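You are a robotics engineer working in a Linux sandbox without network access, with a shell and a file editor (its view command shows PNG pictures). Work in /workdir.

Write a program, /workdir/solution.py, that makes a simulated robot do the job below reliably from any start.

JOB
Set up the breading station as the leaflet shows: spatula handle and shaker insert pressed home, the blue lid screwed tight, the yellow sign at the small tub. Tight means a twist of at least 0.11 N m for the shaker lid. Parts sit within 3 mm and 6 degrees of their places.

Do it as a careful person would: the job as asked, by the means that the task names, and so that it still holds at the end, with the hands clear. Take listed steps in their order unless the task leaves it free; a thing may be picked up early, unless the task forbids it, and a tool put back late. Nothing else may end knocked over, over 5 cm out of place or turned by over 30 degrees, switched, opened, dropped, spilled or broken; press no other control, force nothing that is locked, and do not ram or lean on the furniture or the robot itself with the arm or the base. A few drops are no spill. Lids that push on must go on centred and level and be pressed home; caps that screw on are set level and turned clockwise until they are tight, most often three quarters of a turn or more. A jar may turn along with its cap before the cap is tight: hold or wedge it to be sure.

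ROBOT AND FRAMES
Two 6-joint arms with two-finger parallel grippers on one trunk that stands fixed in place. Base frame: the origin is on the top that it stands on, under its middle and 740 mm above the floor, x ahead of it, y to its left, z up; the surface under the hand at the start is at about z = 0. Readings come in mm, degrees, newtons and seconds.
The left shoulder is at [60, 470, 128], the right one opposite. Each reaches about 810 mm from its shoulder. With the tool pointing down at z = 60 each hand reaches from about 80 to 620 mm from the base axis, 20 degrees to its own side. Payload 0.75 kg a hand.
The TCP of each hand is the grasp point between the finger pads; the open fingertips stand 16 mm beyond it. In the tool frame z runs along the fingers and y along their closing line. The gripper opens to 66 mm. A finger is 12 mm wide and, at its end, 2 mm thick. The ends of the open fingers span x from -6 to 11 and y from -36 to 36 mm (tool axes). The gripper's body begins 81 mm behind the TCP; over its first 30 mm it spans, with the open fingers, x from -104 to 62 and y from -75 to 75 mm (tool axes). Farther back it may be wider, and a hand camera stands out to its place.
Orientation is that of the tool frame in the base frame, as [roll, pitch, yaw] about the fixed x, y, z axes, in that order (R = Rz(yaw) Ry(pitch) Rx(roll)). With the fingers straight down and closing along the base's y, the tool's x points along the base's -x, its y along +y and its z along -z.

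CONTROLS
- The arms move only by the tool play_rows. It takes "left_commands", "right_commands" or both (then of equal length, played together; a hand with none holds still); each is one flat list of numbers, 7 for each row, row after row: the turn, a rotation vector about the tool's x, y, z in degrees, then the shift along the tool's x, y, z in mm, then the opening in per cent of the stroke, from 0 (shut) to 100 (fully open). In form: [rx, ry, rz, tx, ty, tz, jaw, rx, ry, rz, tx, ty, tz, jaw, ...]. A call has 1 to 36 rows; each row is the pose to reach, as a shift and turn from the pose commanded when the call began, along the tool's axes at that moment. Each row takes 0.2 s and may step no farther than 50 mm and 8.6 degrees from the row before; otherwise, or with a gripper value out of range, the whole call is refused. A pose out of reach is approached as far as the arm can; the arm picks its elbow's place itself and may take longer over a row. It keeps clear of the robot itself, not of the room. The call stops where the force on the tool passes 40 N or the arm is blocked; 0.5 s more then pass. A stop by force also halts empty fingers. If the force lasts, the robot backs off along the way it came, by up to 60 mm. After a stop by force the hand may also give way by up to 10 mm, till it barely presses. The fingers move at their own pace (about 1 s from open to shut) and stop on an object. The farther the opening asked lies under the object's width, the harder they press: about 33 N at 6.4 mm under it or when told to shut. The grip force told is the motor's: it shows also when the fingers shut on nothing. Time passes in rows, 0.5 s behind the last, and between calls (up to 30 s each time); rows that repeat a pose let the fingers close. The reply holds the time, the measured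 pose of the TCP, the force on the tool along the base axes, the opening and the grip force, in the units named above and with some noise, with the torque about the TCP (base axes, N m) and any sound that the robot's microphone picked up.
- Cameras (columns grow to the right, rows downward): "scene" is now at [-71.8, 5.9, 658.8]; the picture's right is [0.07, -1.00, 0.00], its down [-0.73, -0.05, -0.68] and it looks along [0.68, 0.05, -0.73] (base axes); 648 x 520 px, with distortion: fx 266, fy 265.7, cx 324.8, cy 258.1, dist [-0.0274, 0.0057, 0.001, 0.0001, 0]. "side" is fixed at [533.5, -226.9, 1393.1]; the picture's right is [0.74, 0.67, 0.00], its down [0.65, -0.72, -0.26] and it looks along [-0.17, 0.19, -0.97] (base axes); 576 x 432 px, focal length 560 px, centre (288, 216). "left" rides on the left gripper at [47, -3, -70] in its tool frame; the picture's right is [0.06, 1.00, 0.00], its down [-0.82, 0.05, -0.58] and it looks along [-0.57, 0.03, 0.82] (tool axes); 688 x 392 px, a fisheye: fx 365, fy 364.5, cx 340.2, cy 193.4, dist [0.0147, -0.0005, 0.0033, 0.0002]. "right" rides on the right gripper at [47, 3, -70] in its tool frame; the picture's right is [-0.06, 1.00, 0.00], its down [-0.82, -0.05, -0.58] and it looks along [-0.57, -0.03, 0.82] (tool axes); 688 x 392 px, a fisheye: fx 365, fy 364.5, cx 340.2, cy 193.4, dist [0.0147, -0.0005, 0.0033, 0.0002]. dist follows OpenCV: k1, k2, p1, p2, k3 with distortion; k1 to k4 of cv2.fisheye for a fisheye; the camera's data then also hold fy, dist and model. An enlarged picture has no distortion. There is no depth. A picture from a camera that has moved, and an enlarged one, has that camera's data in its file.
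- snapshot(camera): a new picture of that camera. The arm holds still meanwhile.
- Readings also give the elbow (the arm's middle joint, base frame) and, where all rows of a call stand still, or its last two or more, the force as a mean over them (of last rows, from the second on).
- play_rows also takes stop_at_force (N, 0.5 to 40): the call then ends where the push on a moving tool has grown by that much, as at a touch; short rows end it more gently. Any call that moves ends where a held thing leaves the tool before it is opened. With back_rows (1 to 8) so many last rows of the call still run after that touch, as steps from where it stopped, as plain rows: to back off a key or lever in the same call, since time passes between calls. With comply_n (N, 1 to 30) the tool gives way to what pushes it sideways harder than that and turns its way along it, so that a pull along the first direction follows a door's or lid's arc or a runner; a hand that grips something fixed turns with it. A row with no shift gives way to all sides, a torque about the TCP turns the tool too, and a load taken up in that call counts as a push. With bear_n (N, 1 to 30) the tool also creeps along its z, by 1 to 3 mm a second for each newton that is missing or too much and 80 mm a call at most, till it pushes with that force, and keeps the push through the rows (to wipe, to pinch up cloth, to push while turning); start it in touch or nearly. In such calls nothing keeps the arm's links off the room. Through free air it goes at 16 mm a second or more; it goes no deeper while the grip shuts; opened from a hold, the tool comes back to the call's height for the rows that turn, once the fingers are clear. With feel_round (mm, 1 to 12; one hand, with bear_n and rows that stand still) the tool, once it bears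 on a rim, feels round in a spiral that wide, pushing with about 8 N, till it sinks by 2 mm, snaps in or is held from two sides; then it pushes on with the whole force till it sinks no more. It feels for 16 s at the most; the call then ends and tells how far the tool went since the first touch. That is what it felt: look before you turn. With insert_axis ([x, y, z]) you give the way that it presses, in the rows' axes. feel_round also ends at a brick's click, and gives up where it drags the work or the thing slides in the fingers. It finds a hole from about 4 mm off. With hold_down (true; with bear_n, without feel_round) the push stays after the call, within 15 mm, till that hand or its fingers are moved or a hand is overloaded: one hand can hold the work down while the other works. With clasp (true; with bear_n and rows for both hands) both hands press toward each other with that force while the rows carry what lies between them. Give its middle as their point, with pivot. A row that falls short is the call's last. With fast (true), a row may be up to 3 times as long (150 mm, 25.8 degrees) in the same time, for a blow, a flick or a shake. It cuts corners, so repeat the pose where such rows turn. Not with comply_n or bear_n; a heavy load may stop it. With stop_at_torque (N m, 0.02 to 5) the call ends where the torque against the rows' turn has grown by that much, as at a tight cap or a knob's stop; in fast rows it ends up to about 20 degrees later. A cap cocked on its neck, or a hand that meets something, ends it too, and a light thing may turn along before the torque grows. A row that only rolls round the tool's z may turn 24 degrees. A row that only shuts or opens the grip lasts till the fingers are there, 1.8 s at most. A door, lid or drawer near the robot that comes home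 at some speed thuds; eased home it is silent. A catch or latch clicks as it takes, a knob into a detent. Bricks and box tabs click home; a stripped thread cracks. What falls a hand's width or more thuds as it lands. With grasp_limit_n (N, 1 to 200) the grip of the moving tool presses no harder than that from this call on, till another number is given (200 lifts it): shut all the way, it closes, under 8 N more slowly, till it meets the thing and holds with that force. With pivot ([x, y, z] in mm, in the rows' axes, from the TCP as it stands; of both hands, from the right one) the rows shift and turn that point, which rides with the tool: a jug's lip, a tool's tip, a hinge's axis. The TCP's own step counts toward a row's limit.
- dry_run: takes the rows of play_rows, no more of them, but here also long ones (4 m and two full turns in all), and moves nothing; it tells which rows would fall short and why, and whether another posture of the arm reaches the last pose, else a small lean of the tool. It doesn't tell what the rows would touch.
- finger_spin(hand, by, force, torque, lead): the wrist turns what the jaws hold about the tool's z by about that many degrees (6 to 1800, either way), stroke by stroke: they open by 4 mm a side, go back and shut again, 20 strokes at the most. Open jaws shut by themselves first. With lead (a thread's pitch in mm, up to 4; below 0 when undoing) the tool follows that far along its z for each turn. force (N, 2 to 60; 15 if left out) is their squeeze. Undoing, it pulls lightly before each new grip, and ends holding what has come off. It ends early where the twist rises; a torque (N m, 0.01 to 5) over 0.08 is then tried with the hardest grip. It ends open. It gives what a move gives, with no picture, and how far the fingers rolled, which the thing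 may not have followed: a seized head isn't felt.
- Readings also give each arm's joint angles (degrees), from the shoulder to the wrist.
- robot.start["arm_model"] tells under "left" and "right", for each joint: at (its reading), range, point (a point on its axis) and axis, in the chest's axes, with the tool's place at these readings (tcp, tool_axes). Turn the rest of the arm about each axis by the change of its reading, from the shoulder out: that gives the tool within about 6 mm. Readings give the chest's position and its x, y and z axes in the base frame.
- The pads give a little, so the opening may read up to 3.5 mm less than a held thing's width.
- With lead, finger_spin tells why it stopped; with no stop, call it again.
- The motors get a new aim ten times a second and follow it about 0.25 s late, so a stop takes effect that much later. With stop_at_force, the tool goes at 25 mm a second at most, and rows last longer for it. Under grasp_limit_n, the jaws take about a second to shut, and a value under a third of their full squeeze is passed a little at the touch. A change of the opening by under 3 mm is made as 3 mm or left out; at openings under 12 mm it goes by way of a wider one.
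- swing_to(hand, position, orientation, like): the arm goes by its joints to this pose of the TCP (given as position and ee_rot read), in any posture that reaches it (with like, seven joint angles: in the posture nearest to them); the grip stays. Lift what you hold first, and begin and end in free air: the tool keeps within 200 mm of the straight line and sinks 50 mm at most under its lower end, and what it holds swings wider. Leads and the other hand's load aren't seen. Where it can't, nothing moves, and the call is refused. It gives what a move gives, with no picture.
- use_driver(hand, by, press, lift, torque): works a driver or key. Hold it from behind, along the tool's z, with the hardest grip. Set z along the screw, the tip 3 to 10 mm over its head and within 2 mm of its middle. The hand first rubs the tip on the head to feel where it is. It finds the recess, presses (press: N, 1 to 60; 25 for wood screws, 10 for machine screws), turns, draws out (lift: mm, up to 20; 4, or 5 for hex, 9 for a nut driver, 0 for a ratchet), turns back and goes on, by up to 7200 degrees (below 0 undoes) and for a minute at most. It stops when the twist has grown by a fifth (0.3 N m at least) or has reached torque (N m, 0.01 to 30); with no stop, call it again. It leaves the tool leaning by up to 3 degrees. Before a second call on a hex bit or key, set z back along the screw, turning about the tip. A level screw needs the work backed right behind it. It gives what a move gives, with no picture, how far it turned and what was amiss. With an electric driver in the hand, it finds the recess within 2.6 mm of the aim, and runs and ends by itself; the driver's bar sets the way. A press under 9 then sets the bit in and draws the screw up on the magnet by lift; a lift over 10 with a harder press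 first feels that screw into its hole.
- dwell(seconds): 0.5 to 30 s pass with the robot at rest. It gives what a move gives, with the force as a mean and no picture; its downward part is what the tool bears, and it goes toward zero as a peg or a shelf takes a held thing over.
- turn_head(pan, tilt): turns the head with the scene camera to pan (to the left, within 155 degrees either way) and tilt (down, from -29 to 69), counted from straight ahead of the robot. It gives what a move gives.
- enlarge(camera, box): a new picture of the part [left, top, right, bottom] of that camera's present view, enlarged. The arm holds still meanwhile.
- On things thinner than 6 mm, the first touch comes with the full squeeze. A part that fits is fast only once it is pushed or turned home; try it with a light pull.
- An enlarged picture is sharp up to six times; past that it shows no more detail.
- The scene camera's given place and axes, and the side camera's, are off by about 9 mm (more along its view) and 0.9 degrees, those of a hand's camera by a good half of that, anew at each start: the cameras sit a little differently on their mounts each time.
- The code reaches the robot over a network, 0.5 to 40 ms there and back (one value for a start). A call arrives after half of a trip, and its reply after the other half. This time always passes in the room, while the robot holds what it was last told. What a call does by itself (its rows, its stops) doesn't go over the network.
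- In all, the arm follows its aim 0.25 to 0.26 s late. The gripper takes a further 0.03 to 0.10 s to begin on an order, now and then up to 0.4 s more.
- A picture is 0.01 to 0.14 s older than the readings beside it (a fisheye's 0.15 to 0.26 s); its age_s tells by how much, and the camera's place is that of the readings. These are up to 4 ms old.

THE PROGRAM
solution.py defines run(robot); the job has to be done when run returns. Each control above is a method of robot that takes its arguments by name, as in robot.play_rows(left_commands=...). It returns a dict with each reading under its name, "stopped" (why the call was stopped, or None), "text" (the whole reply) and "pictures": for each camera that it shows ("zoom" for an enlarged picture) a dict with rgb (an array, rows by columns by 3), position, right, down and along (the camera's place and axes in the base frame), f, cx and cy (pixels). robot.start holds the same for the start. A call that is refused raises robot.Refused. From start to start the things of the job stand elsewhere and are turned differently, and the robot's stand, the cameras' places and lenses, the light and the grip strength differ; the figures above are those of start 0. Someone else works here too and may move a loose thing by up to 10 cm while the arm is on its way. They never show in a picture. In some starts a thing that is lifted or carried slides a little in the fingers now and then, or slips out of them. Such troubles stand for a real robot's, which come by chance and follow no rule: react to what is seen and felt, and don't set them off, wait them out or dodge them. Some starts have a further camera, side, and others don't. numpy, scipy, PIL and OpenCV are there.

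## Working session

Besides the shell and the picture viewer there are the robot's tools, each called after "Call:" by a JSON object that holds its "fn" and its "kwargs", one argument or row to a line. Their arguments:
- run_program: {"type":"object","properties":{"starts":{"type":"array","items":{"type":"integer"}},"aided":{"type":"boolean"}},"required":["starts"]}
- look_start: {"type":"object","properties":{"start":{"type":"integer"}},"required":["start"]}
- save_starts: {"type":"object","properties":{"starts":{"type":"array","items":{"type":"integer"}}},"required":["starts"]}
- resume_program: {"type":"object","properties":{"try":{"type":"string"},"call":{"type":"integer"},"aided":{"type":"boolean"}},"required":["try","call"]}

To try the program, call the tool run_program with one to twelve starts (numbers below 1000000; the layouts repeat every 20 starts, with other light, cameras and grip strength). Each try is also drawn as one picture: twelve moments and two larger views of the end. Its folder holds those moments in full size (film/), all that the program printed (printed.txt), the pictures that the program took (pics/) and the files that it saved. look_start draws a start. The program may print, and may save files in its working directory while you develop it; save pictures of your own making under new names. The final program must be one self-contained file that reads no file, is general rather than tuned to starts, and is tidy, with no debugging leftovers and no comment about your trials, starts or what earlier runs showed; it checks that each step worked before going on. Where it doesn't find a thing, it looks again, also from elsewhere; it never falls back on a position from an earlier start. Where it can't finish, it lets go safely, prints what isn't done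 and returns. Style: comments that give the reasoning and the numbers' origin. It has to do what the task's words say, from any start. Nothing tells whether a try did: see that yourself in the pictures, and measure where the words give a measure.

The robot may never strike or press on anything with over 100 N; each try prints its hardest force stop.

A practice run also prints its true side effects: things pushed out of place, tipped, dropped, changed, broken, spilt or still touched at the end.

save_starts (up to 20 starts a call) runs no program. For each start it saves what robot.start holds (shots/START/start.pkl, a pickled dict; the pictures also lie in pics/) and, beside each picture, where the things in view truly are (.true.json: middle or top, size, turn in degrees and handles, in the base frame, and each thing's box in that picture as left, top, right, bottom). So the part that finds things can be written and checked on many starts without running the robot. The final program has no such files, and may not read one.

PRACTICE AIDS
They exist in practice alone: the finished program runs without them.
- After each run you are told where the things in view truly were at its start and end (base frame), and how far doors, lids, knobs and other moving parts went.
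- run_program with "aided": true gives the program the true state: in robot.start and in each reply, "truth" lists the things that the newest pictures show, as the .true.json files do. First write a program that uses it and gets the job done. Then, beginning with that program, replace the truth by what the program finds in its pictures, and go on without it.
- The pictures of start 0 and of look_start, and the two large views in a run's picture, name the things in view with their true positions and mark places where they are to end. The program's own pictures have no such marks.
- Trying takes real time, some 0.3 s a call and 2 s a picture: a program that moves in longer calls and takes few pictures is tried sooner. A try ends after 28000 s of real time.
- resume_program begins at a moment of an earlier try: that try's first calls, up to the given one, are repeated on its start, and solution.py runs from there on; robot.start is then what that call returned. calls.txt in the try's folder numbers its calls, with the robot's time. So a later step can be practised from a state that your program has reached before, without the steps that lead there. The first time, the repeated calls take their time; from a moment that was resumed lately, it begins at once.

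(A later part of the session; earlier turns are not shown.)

View /workdir/m0.png

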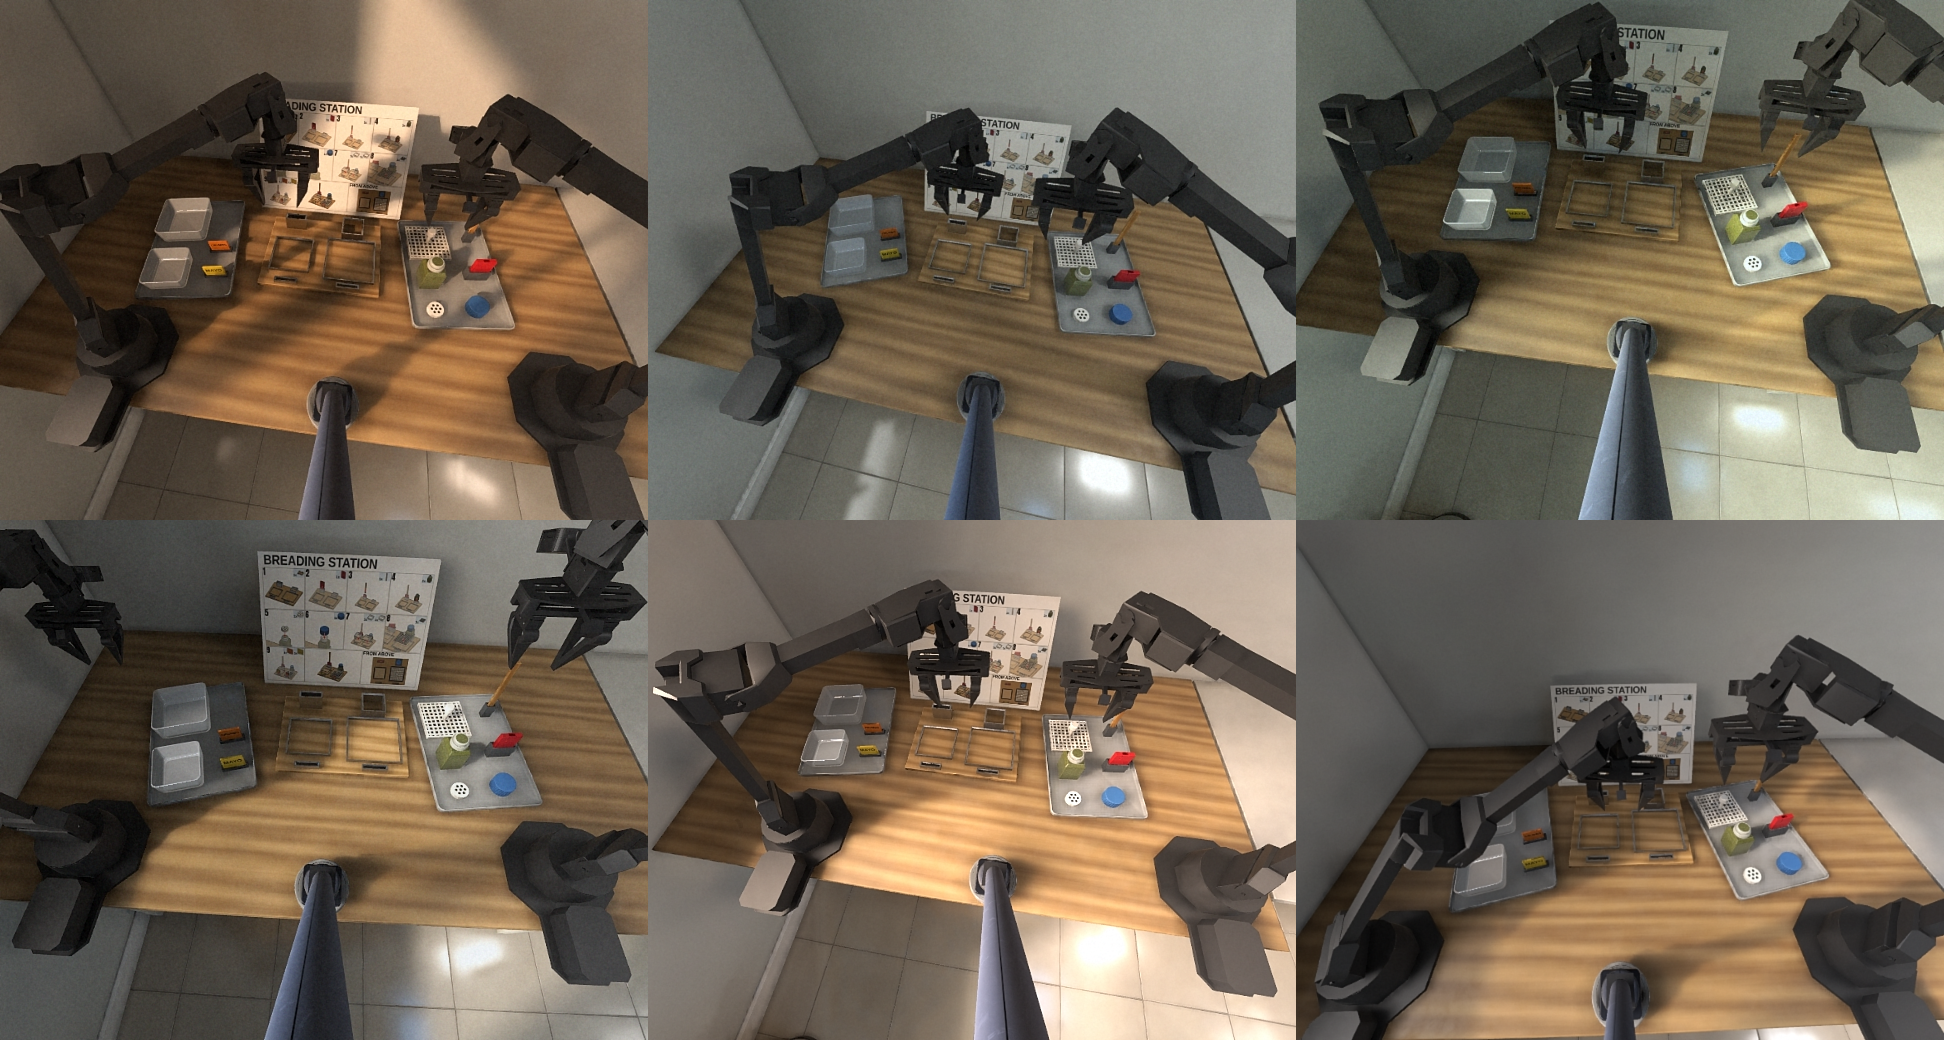

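View /workdir/m1.png

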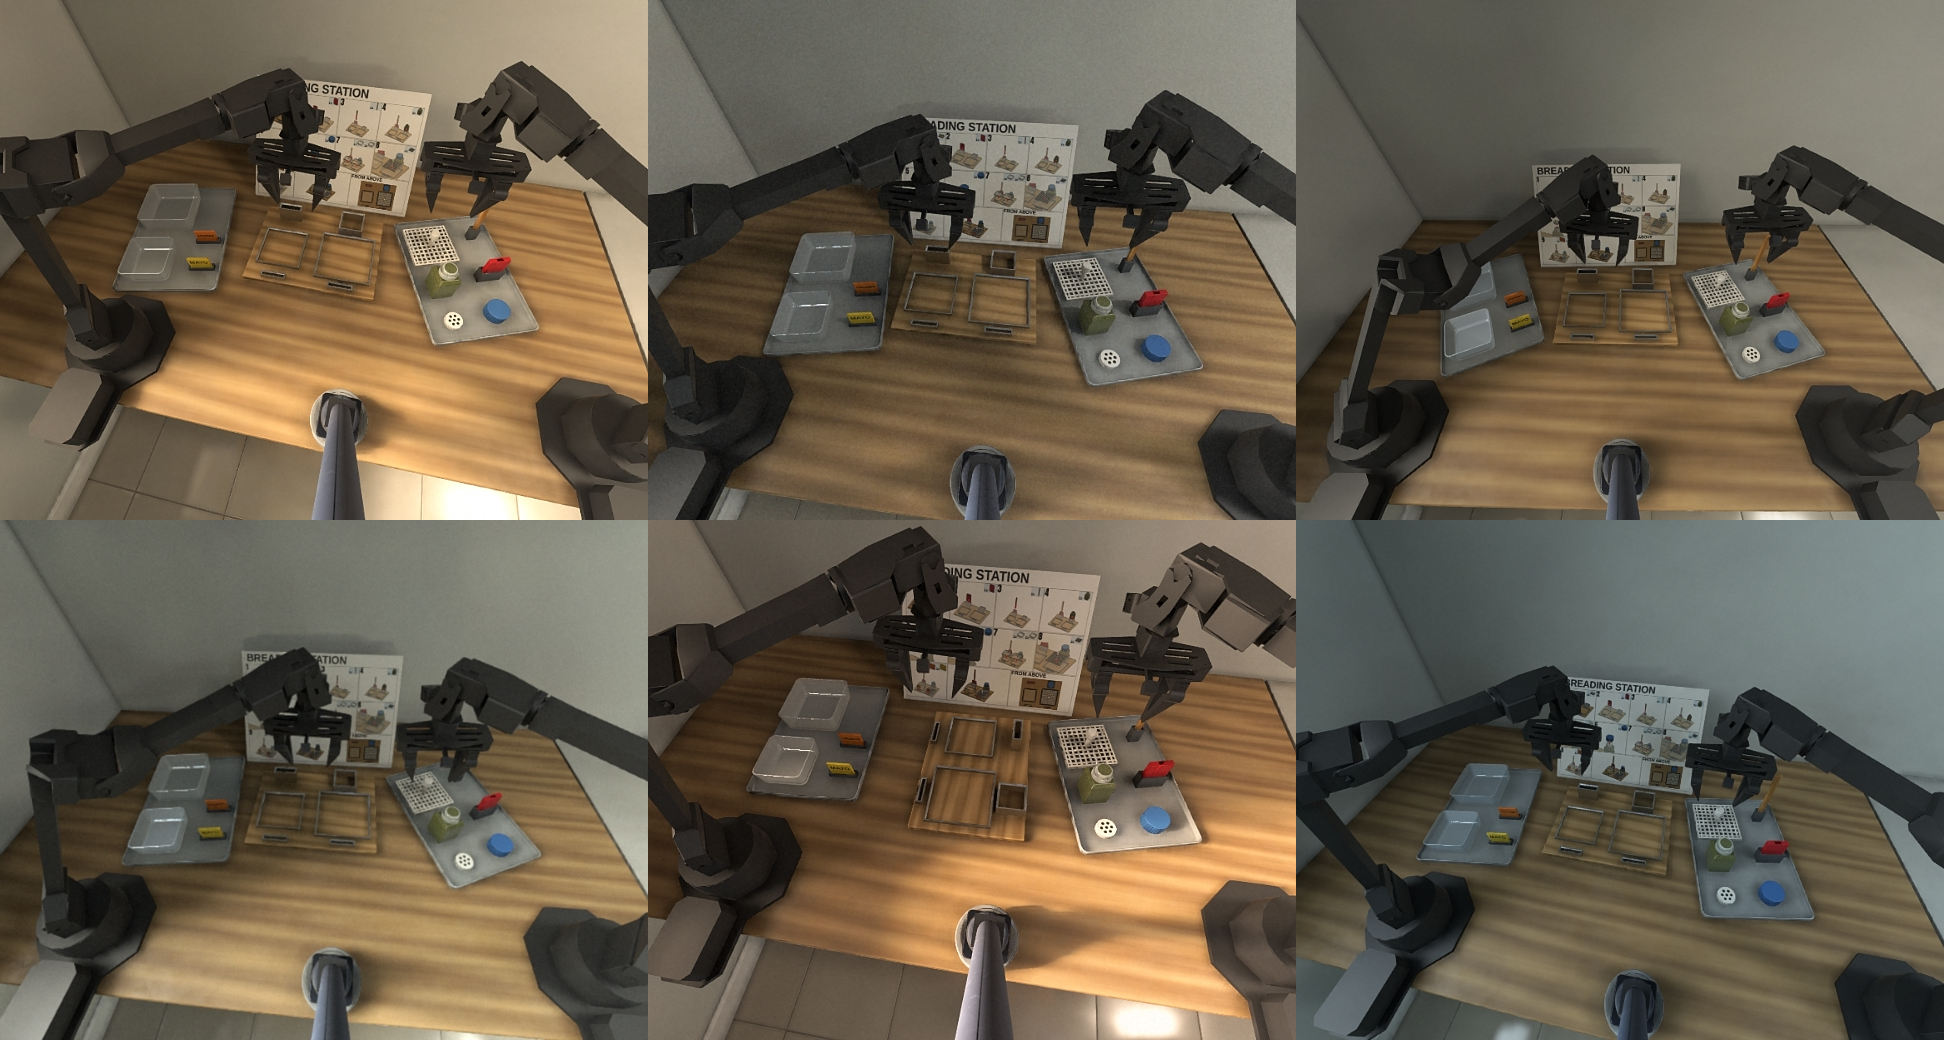

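```bash
cd /workdir; cat > solution.py <<'E'
import numpy as np
from PIL import Image
def run(robot):
    print(robot.start.get('truth'))
    for i,b in enumerate([[255,25,445,175],[258,40,352,115],[345,40,440,115],[258,100,352,175],[335,100,430,175],[265,165,420,265],[405,165,500,240],[420,215,540,300],[140,155,265,290]]):
        r=robot.enlarge(camera='scene',box=b)
        p=r['pictures']
        print({k:{a:(v if a!='rgb' else v.shape) for a,v in q.items()} for k,q in p.items()})
        print(r['text'])
E
```

```text
(no output)
```

Call:
{"fn": "run_program", "kwargs": {
  "starts": [9],
  "aided": true
}}

```text
start 9: the program ran to its end; ended at 1 s after 9 calls; force stops 0; side effects: none; picture: runs/003_start9/film.png
truly, at the start (base frame, mm): breading board middle [373.0, -33.0, 27.0], turned -90.0 degrees; small breading tub middle [242.0, 334.0, 26.0], turned -75.0 degrees; mayo sign middle [264.0, 216.0, 25.0], turned -75.0 degrees; large breading tub middle [404.0, 369.0, 29.0], turned -75.0 degrees; crumbs sign middle [341.0, 237.0, 25.0], turned -75.0 degrees; crumb sifter middle [432.0, -290.0, 33.0], turned -83.0 degrees; spatula head middle [340.0, -409.0, 42.0], turned -83.0 degrees; herb shaker middle [310.0, -284.0, 50.0], turned -83.0 degrees; spatula handle middle [462.0, -402.0, 89.0], turned -83.0 degrees; shaker insert middle [228.0, -299.0, 10.0], turned -83.0 degrees; shaker lid middle [246.0, -398.0, 17.0], turned -83.0 degrees; tub tray middle [341.0, 315.0, 7.0], turned -75.0 degrees; utensil tray middle [353.0, -345.0, 22.0], turned -83.0 degrees
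truly, at the end (base frame, mm): breading board middle [373.0, -33.0, 27.0], turned -90.0 degrees; small breading tub middle [242.0, 334.0, 26.0], turned -75.0 degrees; mayo sign middle [264.0, 216.0, 25.0], turned -75.0 degrees; large breading tub middle [404.0, 369.0, 29.0], turned -75.0 degrees; crumbs sign middle [341.0, 237.0, 25.0], turned -75.0 degrees; crumb sifter middle [432.0, -290.0, 33.0], turned -83.0 degrees; spatula head middle [340.0, -409.0, 42.0], turned -83.0 degrees; herb shaker middle [310.0, -284.0, 50.0], turned -83.0 degrees; spatula handle middle [462.0, -402.0, 89.0], turned -83.0 degrees; shaker insert middle [228.0, -299.0, 10.0], turned -83.0 degrees; shaker lid middle [246.0, -398.0, 17.0], turned -83.0 degrees; tub tray middle [341.0, 315.0, 7.0], turned -75.0 degrees; utensil tray middle [353.0, -345.0, 22.0], turned -83.0 degrees
y of its own
{'zoom': {'position': array([-89.3,   3. , 638.4]), 'right': array([ 0.0425, -0.9991,  0.    ]), 'down': array([-0.8794, -0.0374, -0.4746]), 'along': array([ 0.4741,  0.0202, -0.8802]), 'f': 2128.0, 'cx': 458.7, 'cy': 1487.2, 'age_s': 0.022, 'rgb': (520, 648, 3)}}
6.71 times; it has an f, cx and cy of its own
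{'zoom': {'position': array([-89.3,   3. , 638.4]), 'right': array([ 0.0425, -0.9991,  0.    ]), 'down': array([-0.8794, -0.0374, -0.4746]), 'along': array([ 0.4741,  0.0202, -0.8802]), 'f': 2116.6, 'cx': -134.4, 'cy': 1482.0, 'age_s': 0.038, 'rgb': (520, 648, 3)}}
6.67 times; it has an f, cx and cy of its own
{'zoom': {'position': array([-89.3,   3. , 638.4]), 'right': array([ 0.0425, -0.9991,  0.    ]), 'down': array([-0.8794, -0.0374, -0.4746]), 'along': array([ 0.4741,  0.0202, -0.8802]), 'f': 2158.3, 'cx': 459.8, 'cy': 1087.1, 'age_s': 0.021, 'rgb': (520, 648, 3)}}
6.80 times; it has an f, cx and cy of its own
{'zoom': {'position': array([-89.3,   3. , 638.4]), 'right': array([ 0.0425, -0.9991,  0.    ]), 'down': array([-0.8794, -0.0374, -0.4746]), 'along': array([ 0.4741,  0.0202, -0.8802]), 'f': 2140.7, 'cx': -68.9, 'cy': 1081.1, 'age_s': 0.048, 'rgb': (520, 648, 3)}}
6.75 times; it has an f, cx and cy of its own
{'zoom': {'position': array([-89.3,   3. , 638.4]), 'right': array([ 0.0425, -0.9991,  0.    ]), 'down': array([-0.8794, -0.0374, -0.4746]), 'along': array([ 0.4741,  0.0202, -0.8802]), 'f': 1320.3, 'cx': 249.6, 'cy': 440.4, 'age_s': 0.021, 'rgb': (520, 648, 3)}}
4.16 times; it has an f, cx and cy of its own
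{'zoom': {'position': array([-89.3,   3. , 638.4]), 'right': array([ 0.0425, -0.9991,  0.    ]), 'down': array([-0.8794, -0.0374, -0.4746]), 'along': array([ 0.4741,  0.0202, -0.8802]), 'f': 2126.0, 'cx': -538.3, 'cy': 636.7, 'age_s': 0.048, 'rgb': (520, 648, 3)}}
6.70 times; it has an f, cx and cy of its own
{'zoom': {'position': array([-89.3,   3. , 638.4]), 'right': array([ 0.0425, -0.9991,  0.    ]), 'down': array([-0.8794, -0.0374, -0.4746]), 'along': array([ 0.4741,  0.0202, -0.8802]), 'f': 1680.1, 'cx': -505.6, 'cy': 263.9, 'age_s': 0.031, 'rgb': (520, 648, 3)}}
5.29 times; it has an f, cx and cy of its own
{'zoom': {'position': array([-89.3,   3. , 638.4]), 'right': array([ 0.0425, -0.9991,  0.    ]), 'down': array([-0.8794, -0.0374, -0.4746]), 'along': array([ 0.4741,  0.0202, -0.8802]), 'f': 1205.8, 'cx': 793.1, 'cy': 397.6, 'age_s': 0.048, 'rgb': (520, 648, 3)}}
3.80 times; it has an f, cx and cy of its own
```

```bash
cd /workdir; ls runs/003_start9 runs/003_start9/*/; head -c 3500 runs/003_start9/printed.txt; python3 -c "
from PIL import Image
import glob
fs=sorted(glob.glob('runs/003_start9/pics/*zoom*.png'))
print(fs)
W=648;H=520
for k,ss in enumerate([fs[1:5],fs[5:9]]):
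  im=Image.new('RGB',(W*2,H*2))
  for i,s in enumerate(ss):
    im.paste(Image.open(s),(W*(i%2),H*(i//2)))
  im.save(f'/workdir/m{k}.png')
"
```

```text
runs/003_start9:
calls.txt
film
film.png
pics
printed.txt
solution.py

runs/003_start9/film/:
00_0s.png
01_0s.png
02_0s.png
03_0s.png
04_0s.png
05_0s.png
06_1s.png
07_1s.png
08_1s.png
09_1s.png
10_1s.png
11_1s.png

runs/003_start9/pics/:
000_left.json
000_left.png
000_right.json
000_right.png
000_scene.json
000_scene.png
000_side.json
000_side.png
001_zoom.json
001_zoom.png
002_zoom.json
002_zoom.png
003_zoom.json
003_zoom.png
004_zoom.json
004_zoom.png
005_zoom.json
005_zoom.png
006_zoom.json
006_zoom.png
007_zoom.json
007_zoom.png
008_zoom.json
008_zoom.png
009_zoom.json
009_zoom.png
[{'name': 'breading board', 'centre': [373.0, -33.0, 27.0], 'size': [310.0, 230.0, 54.0], 'yaw': -90.0, 'tilt': 0, 'foot_top_z': [0.0, 54.0]}, {'name': 'small breading tub', 'centre': [242.0, 334.0, 26.0], 'size': [105.0, 105.0, 44.0], 'yaw': -75.0, 'tilt': 0, 'foot_top_z': [4.0, 48.0]}, {'name': 'mayo sign', 'centre': [264.0, 216.0, 25.0], 'size': [50.0, 5.0, 42.0], 'yaw': -75.0, 'tilt': 0, 'foot_top_z': [4.0, 46.0]}, {'name': 'large breading tub', 'centre': [404.0, 369.0, 29.0], 'size': [130.0, 130.0, 50.0], 'yaw': -75.0, 'tilt': 0, 'foot_top_z': [4.0, 54.0]}, {'name': 'crumbs sign', 'centre': [341.0, 237.0, 25.0], 'size': [50.0, 5.0, 42.0], 'yaw': -75.0, 'tilt': 0, 'foot_top_z': [4.0, 46.0]}, {'name': 'crumb sifter', 'centre': [432.0, -290.0, 33.0], 'size': [112.0, 112.0, 58.0], 'yaw': -83.0, 'tilt': 0, 'foot_top_z': [4.0, 62.0]}, {'name': 'spatula head', 'centre': [340.0, -409.0, 42.0], 'size': [48.0, 12.0, 75.0], 'yaw': -83.0, 'tilt': 0, 'foot_top_z': [4.0, 79.0]}, {'name': 'herb shaker', 'centre': [310.0, -284.0, 50.0], 'size': [50.0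, 50.0, 91.0], 'yaw': -83.0, 'tilt': 0, 'foot_top_z': [4.0, 95.0]}, {'name': 'spatula handle', 'centre': [462.0, -402.0, 89.0], 'size': [14.0, 6.0, 170.0], 'yaw': -83.0, 'tilt': 2, 'foot_top_z': [4.0, 174.0]}, {'name': 'shaker insert', 'centre': [228.0, -299.0, 10.0], 'size': [39.0, 39.0, 11.0], 'yaw': -83.0, 'tilt': 0, 'foot_top_z': [4.0, 15.0]}, {'name': 'shaker lid', 'centre': [246.0, -398.0, 17.0], 'size': [49.0, 49.0, 25.0], 'yaw': -83.0, 'tilt': 0, 'foot_top_z': [4.0, 29.0]}, {'name': 'tub tray', 'centre': [341.0, 315.0, 7.0], 'size': [240.0, 330.0, 14.0], 'yaw': -75.0, 'tilt': 0, 'foot_top_z': [0.0, 14.0]}, {'name': 'utensil tray', 'centre': [353.0, -345.0, 22.0], 'size': [240.0, 330.0, 44.0], 'yaw': -83.0, 'tilt': 0, 'foot_top_z': [0.0, 44.0]}]
{'zoom': {'position': array([-89.3,   3. , 638.4]), 'right': array([ 0.0425, -0.9991,  0.    ]), 'down': array([-0.8794, -0.0374, -0.4746]), 'along': array([ 0.4741,  0.0202, -0.8802]), 'f': 1063.4, 'cx': 237.8, 'cy': 798.2, 'age_s': 0.028, 'rgb': (520, 648, 3)}}
3.35 times; it has an f, cx and cy of its own
{'zoom': {'position': array([-89.3,   3. , 638.4]), 'right': array([ 0.0425, -0.9991,  0.    ]), 'down': array([-0.8794, -0.0374, -0.4746]), 'along': array([ 0.4741,  0.0202, -0.8802]), 'f': 2128.0, 'cx': 458.7, 'cy': 1487.2, 'age_s': 0.022, 'rgb': (520, 648, 3)}}
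6.71 times; it has an f, cx and cy of its own
{'zoom': {'position': array([-89.3,   3. , 638.4]), 'right': array([ 0.0425, -0.9991,  0.    ]), 'down': array([-0.8794, -0.0374, -0.4746]), 'along': array([ 0.4741,  0.0202, -0.8802]), 'f': 2116.6, 'cx': -134.4, 'cy': 1482.0, 'age_s': 0.038, 'rgb': (520, 648, 3)}}
6.67 times; it has an f, cx and cy of its own
{'zoom': {'position': array([-89.3,   3. , 638.4]), 'right': array([ 0.0425, -0.9991,  0.    ]), 'down': array([-0.8794, -0.0374, -0.4746]), 'along': array([ 0.4741,  0.0202, -0.8802]), 'f': 2158.3, 'cx': 459.8, 'cy': 1087.1, 'age_s': 0.021, 'rgb': (520, 648, 3)}}
6.80 times; it has an f, cx and cy of its own
{'zoom': {'position': array([-89.3,   3. , 638.4]), 'right': array([ 0.0425, -0.9991,  0.    ]), 'down': array([-0.8794, -0.0374, -0.4746]), 'along': array([ 0.4741,  0.0202, -0.8802]), 'f': 2140.7, 'cx': -68.9, 'cy': 1081.1, 'age_s': 0.048, 'rgb': (520, 648, 3)}}
6.75 times; it has an f, cx and cy of its own
{'zoom': {'position': array([-89.3,   3. , 638.4]), 'right': array([ 0.0425, -0.9991,  0.    ]), 'down': array([-0.8794, -0.037['runs/003_start9/pics/001_zoom.png', 'runs/003_start9/pics/002_zoom.png', 'runs/003_start9/pics/003_zoom.png', 'runs/003_start9/pics/004_zoom.png', 'runs/003_start9/pics/005_zoom.png', 'runs/003_start9/pics/006_zoom.png', 'runs/003_start9/pics/007_zoom.png', 'runs/003_start9/pics/008_zoom.png', 'runs/003_start9/pics/009_zoom.png']
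```

View /workdir/m0.png

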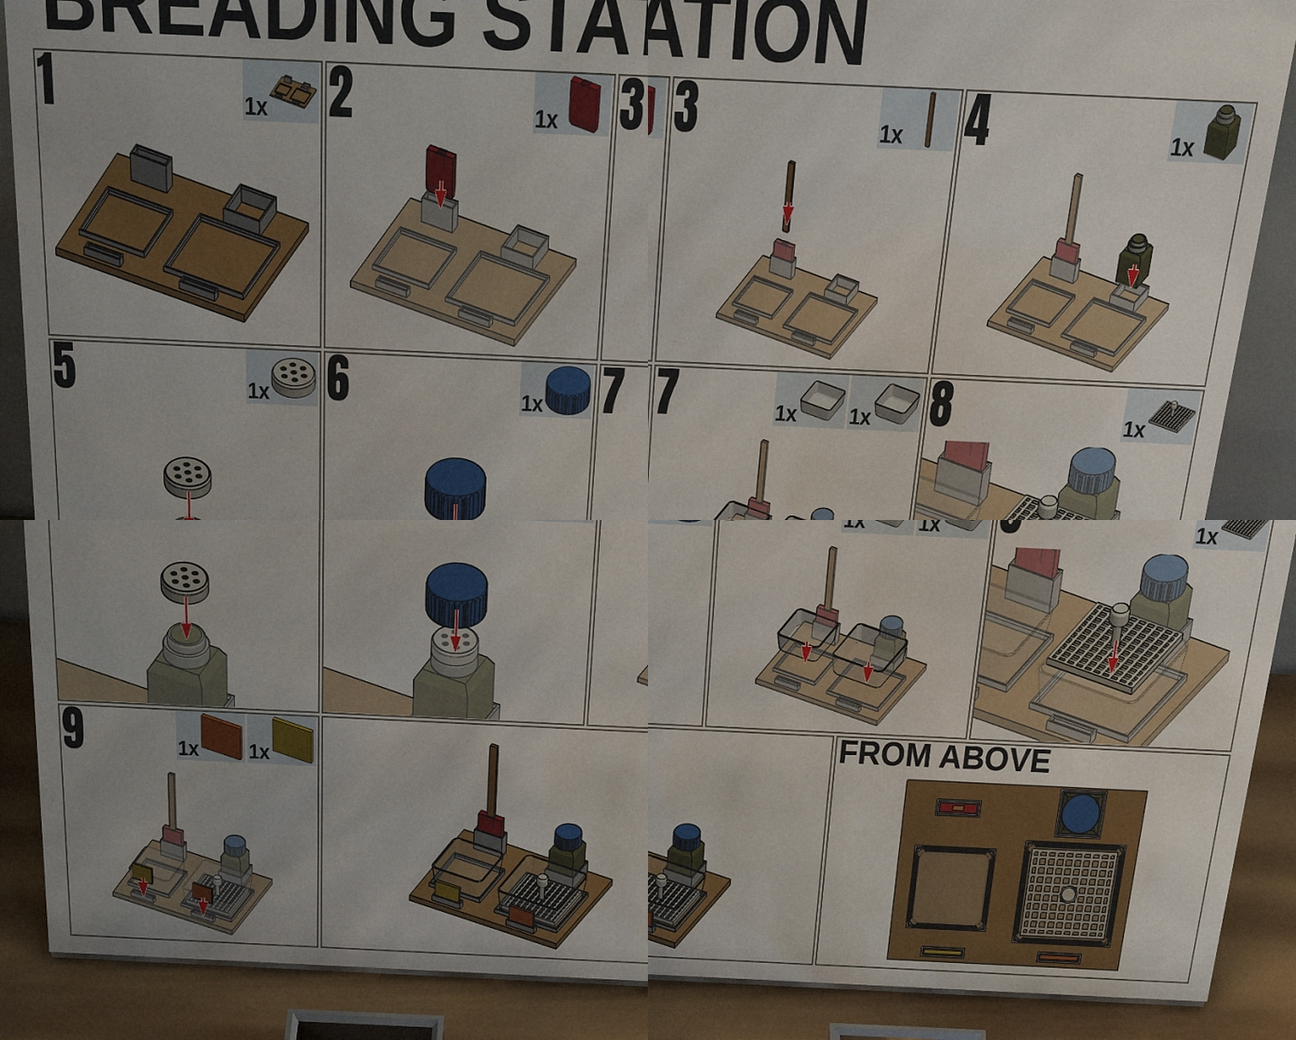

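View /workdir/m1.png

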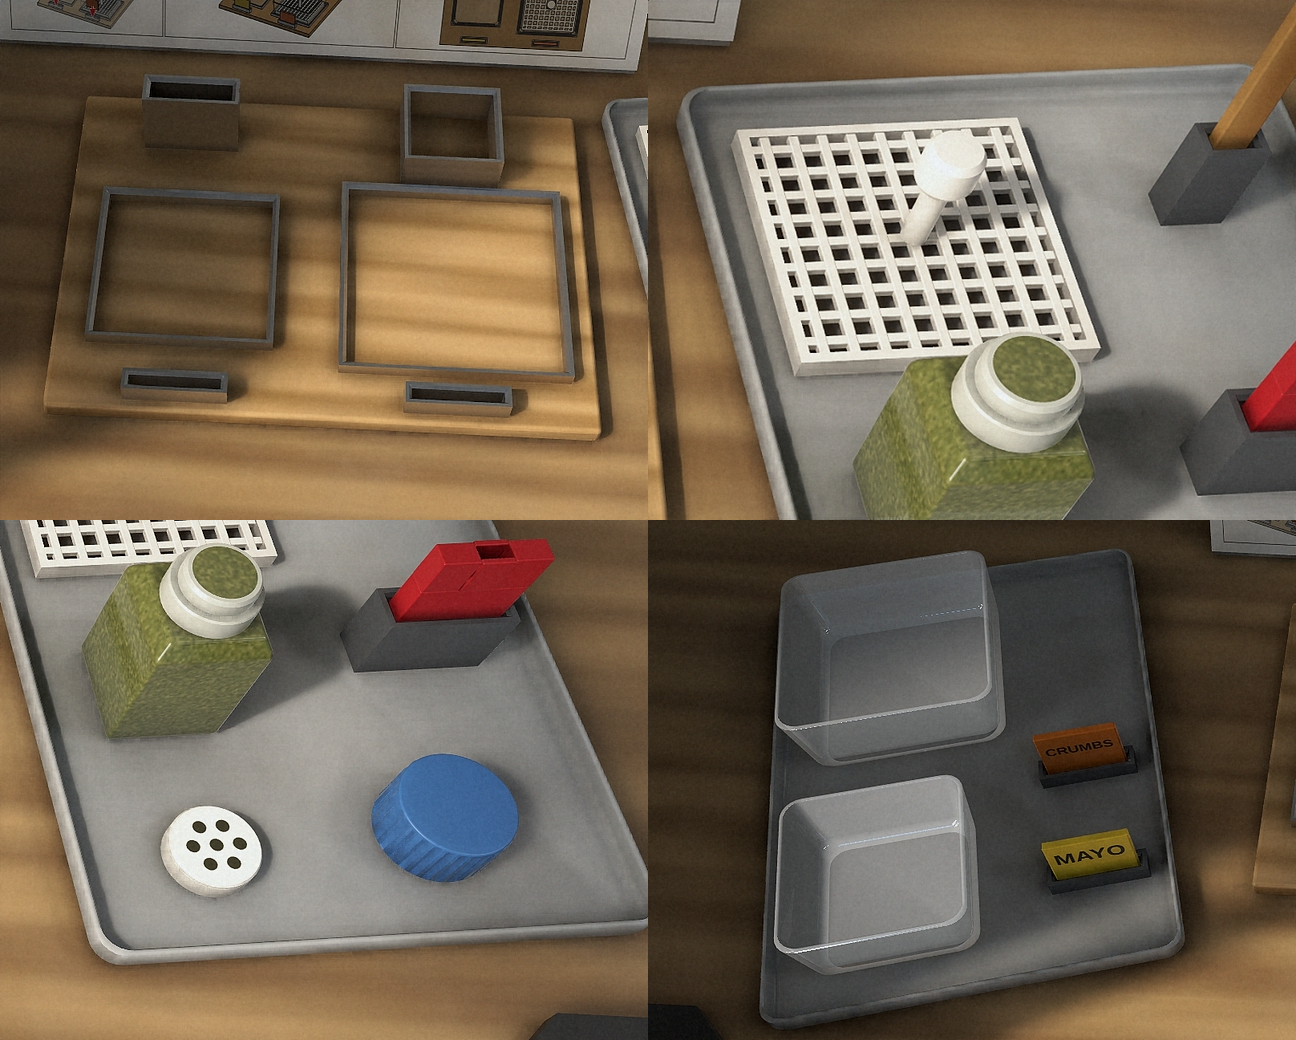

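```bash
cd /workdir
cat > solution.py <<'E'
import numpy as np, pickle, time, os
from scipy.spatial.transform import Rotation as Rot
def run(robot):
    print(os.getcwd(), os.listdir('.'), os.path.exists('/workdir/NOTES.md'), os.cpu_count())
    print([a for a in dir(robot) if not a.startswith('_')])
    def show(tag,r):
        print(tag, r['time'], r.get('stopped'), list(r['pictures']), r['right_position'], r['right_ee_rot'], r['right_force'], r['right_wrist_torque'], r['right_grip_width'], r['right_joint angles'])
    t=time.time()
    r=robot.play_rows(right_commands=[0,0,0,0,0,0,100])
    print(r['text']); print(r.keys()); print(time.time()-t)
    show('still',r)
    for k in range(6):
        show('+x1',robot.play_rows(right_commands=[0,0,0,1,0,0,100]))
    for k in range(6):
        show('-x1',robot.play_rows(right_commands=[0,0,0,-1,0,0,100]))
    for k in range(6):
        show('+y1',robot.play_rows(right_commands=[0,0,0,0,1,0,100]))
    for k in range(6):
        show('-y1',robot.play_rows(right_commands=[0,0,0,0,-1,0,100]))
    for k in range(6):
        show('+z1',robot.play_rows(right_commands=[0,0,0,0,0,1,100]))
    for k in range(6):
        show('-z1',robot.play_rows(right_commands=[0,0,0,0,0,-1,100]))
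    print(time.time()-t)
    r=robot.dry_run(right_commands=[0,0,0,-100,300,0,100]); print(r)
    r=robot.swing_to(hand='right',position=[400,-50,200],orientation=[180,0,180]); print(r['text'])
    show('dwell',robot.dwell(seconds=1))
    r=robot.snapshot(camera='right'); print(r['text'], r.keys()); print(time.time()-t)
    r=robot.enlarge(camera='right',box=[200,50,500,250]); print(r['text'], {k:v for k,v in r['pictures']['zoom'].items() if k!='rgb'}); print(time.time()-t)
    r=robot.turn_head(pan=0,tilt=55); print(r['text'], r.keys(), r['pictures'].keys()); print(time.time()-t)
E
```

```text
(no output)
```

Call:
{"fn": "run_program", "kwargs": {
  "starts": [0]
}}

```text
start 0: the program ran to its end; ended at 32 s after 43 calls; force stops 0; side effects: none; picture: runs/004_start0/film.png
truly, at the start (base frame, mm): breading board middle [373.0, 67.0, 27.0], turned -90.0 degrees; small breading tub middle [269.0, 415.0, 26.0], turned -77.0 degrees; mayo sign middle [287.0, 296.0, 25.0], turned -77.0 degrees; large breading tub middle [432.0, 443.0, 29.0], turned -77.0 degrees; crumbs sign middle [365.0, 314.0, 25.0], turned -77.0 degrees; crumb sifter middle [439.0, -214.0, 33.0], turned -75.0 degrees; spatula head middle [364.0, -344.0, 42.0], turned -75.0 degrees; herb shaker middle [317.0, -225.0, 50.0], turned -75.0 degrees; spatula handle middle [484.0, -321.0, 89.0], turned -75.0 degrees; shaker insert middle [238.0, -251.0, 10.0], turned -75.0 degrees; shaker lid middle [269.0, -346.0, 17.0], turned -75.0 degrees; utensil tray middle [368.0, -279.0, 22.0], turned -75.0 degrees; breading station leaflet middle [623.0, 67.0, 133.0], turned -90.0 degrees; tub tray middle [367.0, 392.0, 7.0], turned -77.0 degrees
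truly, at the end (base frame, mm): breading board middle [373.0, 67.0, 27.0], turned -90.0 degrees; small breading tub middle [269.0, 415.0, 26.0], turned -77.0 degrees; mayo sign middle [287.0, 296.0, 25.0], turned -77.0 degrees; large breading tub middle [432.0, 443.0, 29.0], turned -77.0 degrees; crumbs sign middle [365.0, 314.0, 25.0], turned -77.0 degrees; crumb sifter middle [439.0, -214.0, 33.0], turned -75.0 degrees; spatula head middle [364.0, -344.0, 42.0], turned -75.0 degrees; herb shaker middle [317.0, -225.0, 50.0], turned -75.0 degrees; spatula handle middle [484.0, -321.0, 89.0], turned -75.0 degrees; shaker insert middle [238.0, -251.0, 10.0], turned -75.0 degrees; shaker lid middle [269.0, -346.0, 17.0], turned -75.0 degrees; breading station leaflet middle [623.0, 67.0, 133.0], turned -90.0 degrees; utensil tray middle [368.0, -279.0, 22.0], turned -75.0 degrees; tub tray middle [367.0, 392.0, 7.0], turned -77.0 degrees
arm is stretched; short by 207.0 mm and 0.0 degrees; no clear posture reaches the last pose from here)', 'pictures': {}}
time: 29.0
left_position: [338.8, 98.5, 221.4]
left_ee_rot: [178.7, -0.7, 179.7]
left_force: [0.3, -0.1, 0.3]
left_wrist_torque: [-0.07, -0.02, -0.03]
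left_grip_width: 66.0
left_gripper_force: 0.1
left_joint angles: [53.2, 23.1, 0.0, 59.2, -0.2, 99.3, 52.8]
left_elbow: [162.8, 331.9, 381.1]
right_position: [397.0, -49.4, 187.3]
right_ee_rot: [-178.7, -1.1, -179.5]
right_force: [-10.6, -13.0, -5.4]
right_wrist_torque: [0.09, -0.05, 0.04]
right_grip_width: 66.0
right_gripper_force: 0.0
right_joint angles: [51.3, 48.5, 0.0, 21.1, 0.1, 112.2, 50.8]
right_elbow: [224.9, -263.9, 282.1]
chest position: [-0.1, -0.0, 127.8]
chest axes: [[1.0, 0.0, 0.0], [0.0, 1.0, 0.0], [0.0, 0.0, 1.0]]
head pan, tilt: [3.8, 47.1]
dwell 30.6 None [] [397.8, -48.8, 189.4] [-179.0, -0.9, -179.5] [-10.2, -11.4, -5.1] [0.12, -0.05, 0.06] 66.0 [51.3, 48.5, 0.0, 20.7, 0.1, 112.2, 50.8]
taken dict_keys(['stopped', 'text', 'taken', 'pictures'])
65.68831443786621
2.05 times; it has an f, cx and cy of its own {'position': array([350.9, -45. , 261. ]), 'right': array([ 0.0531,  0.9984, -0.0175]), 'down': array([ 0.8258, -0.0341,  0.563 ]), 'along': array([ 0.5615, -0.0444, -0.8263]), 'f': 748.6, 'cx': 318.6, 'cy': 447.2, 'age_s': 0.192}
68.33857846260071
time: 31.8
left_position: [338.7, 98.5, 221.4]
left_ee_rot: [178.7, -0.7, 179.7]
left_force: [0.5, 0.1, -0.2]
left_wrist_torque: [-0.03, -0.01, -0.06]
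left_grip_width: 66.0
left_gripper_force: 0.1
left_joint angles: [53.2, 23.1, 0.0, 59.2, -0.2, 99.3, 52.8]
left_elbow: [162.8, 331.9, 381.1]
right_position: [397.9, -48.8, 189.5]
right_ee_rot: [-179.0, -0.8, -179.5]
right_force: [-8.8, -10.9, -4.5]
right_wrist_torque: [0.07, -0.07, 0.06]
right_grip_width: 66.0
right_gripper_force: 0.1
right_joint angles: [51.3, 48.5, 0.0, 20.6, 0.1, 112.2, 50.8]
right_elbow: [224.9, -263.9, 282.1]
chest position: [-0.1, -0.0, 127.8]
chest axes: [[1.0, 0.0, 0.0], [0.0, 1.0, 0.0], [0.0, 0.0, 1.0]]
head pan, tilt: [0.0, 54.9] dict_keys(['stopped', 'text', 'time', 'left_position', 'left_ee_rot', 'left_force', 'left_wrist_torque', 'left_grip_width', 'left_gripper_force', 'left_joint angles', 'left_elbow', 'right_position', 'right_ee_rot', 'right_force', 'right_wrist_torque', 'right_grip_width', 'right_gripper_force', 'right_joint angles', 'right_elbow', 'chest position', 'chest axes', 'head pan, tilt', 'pictures']) dict_keys([])
70.69982600212097
```

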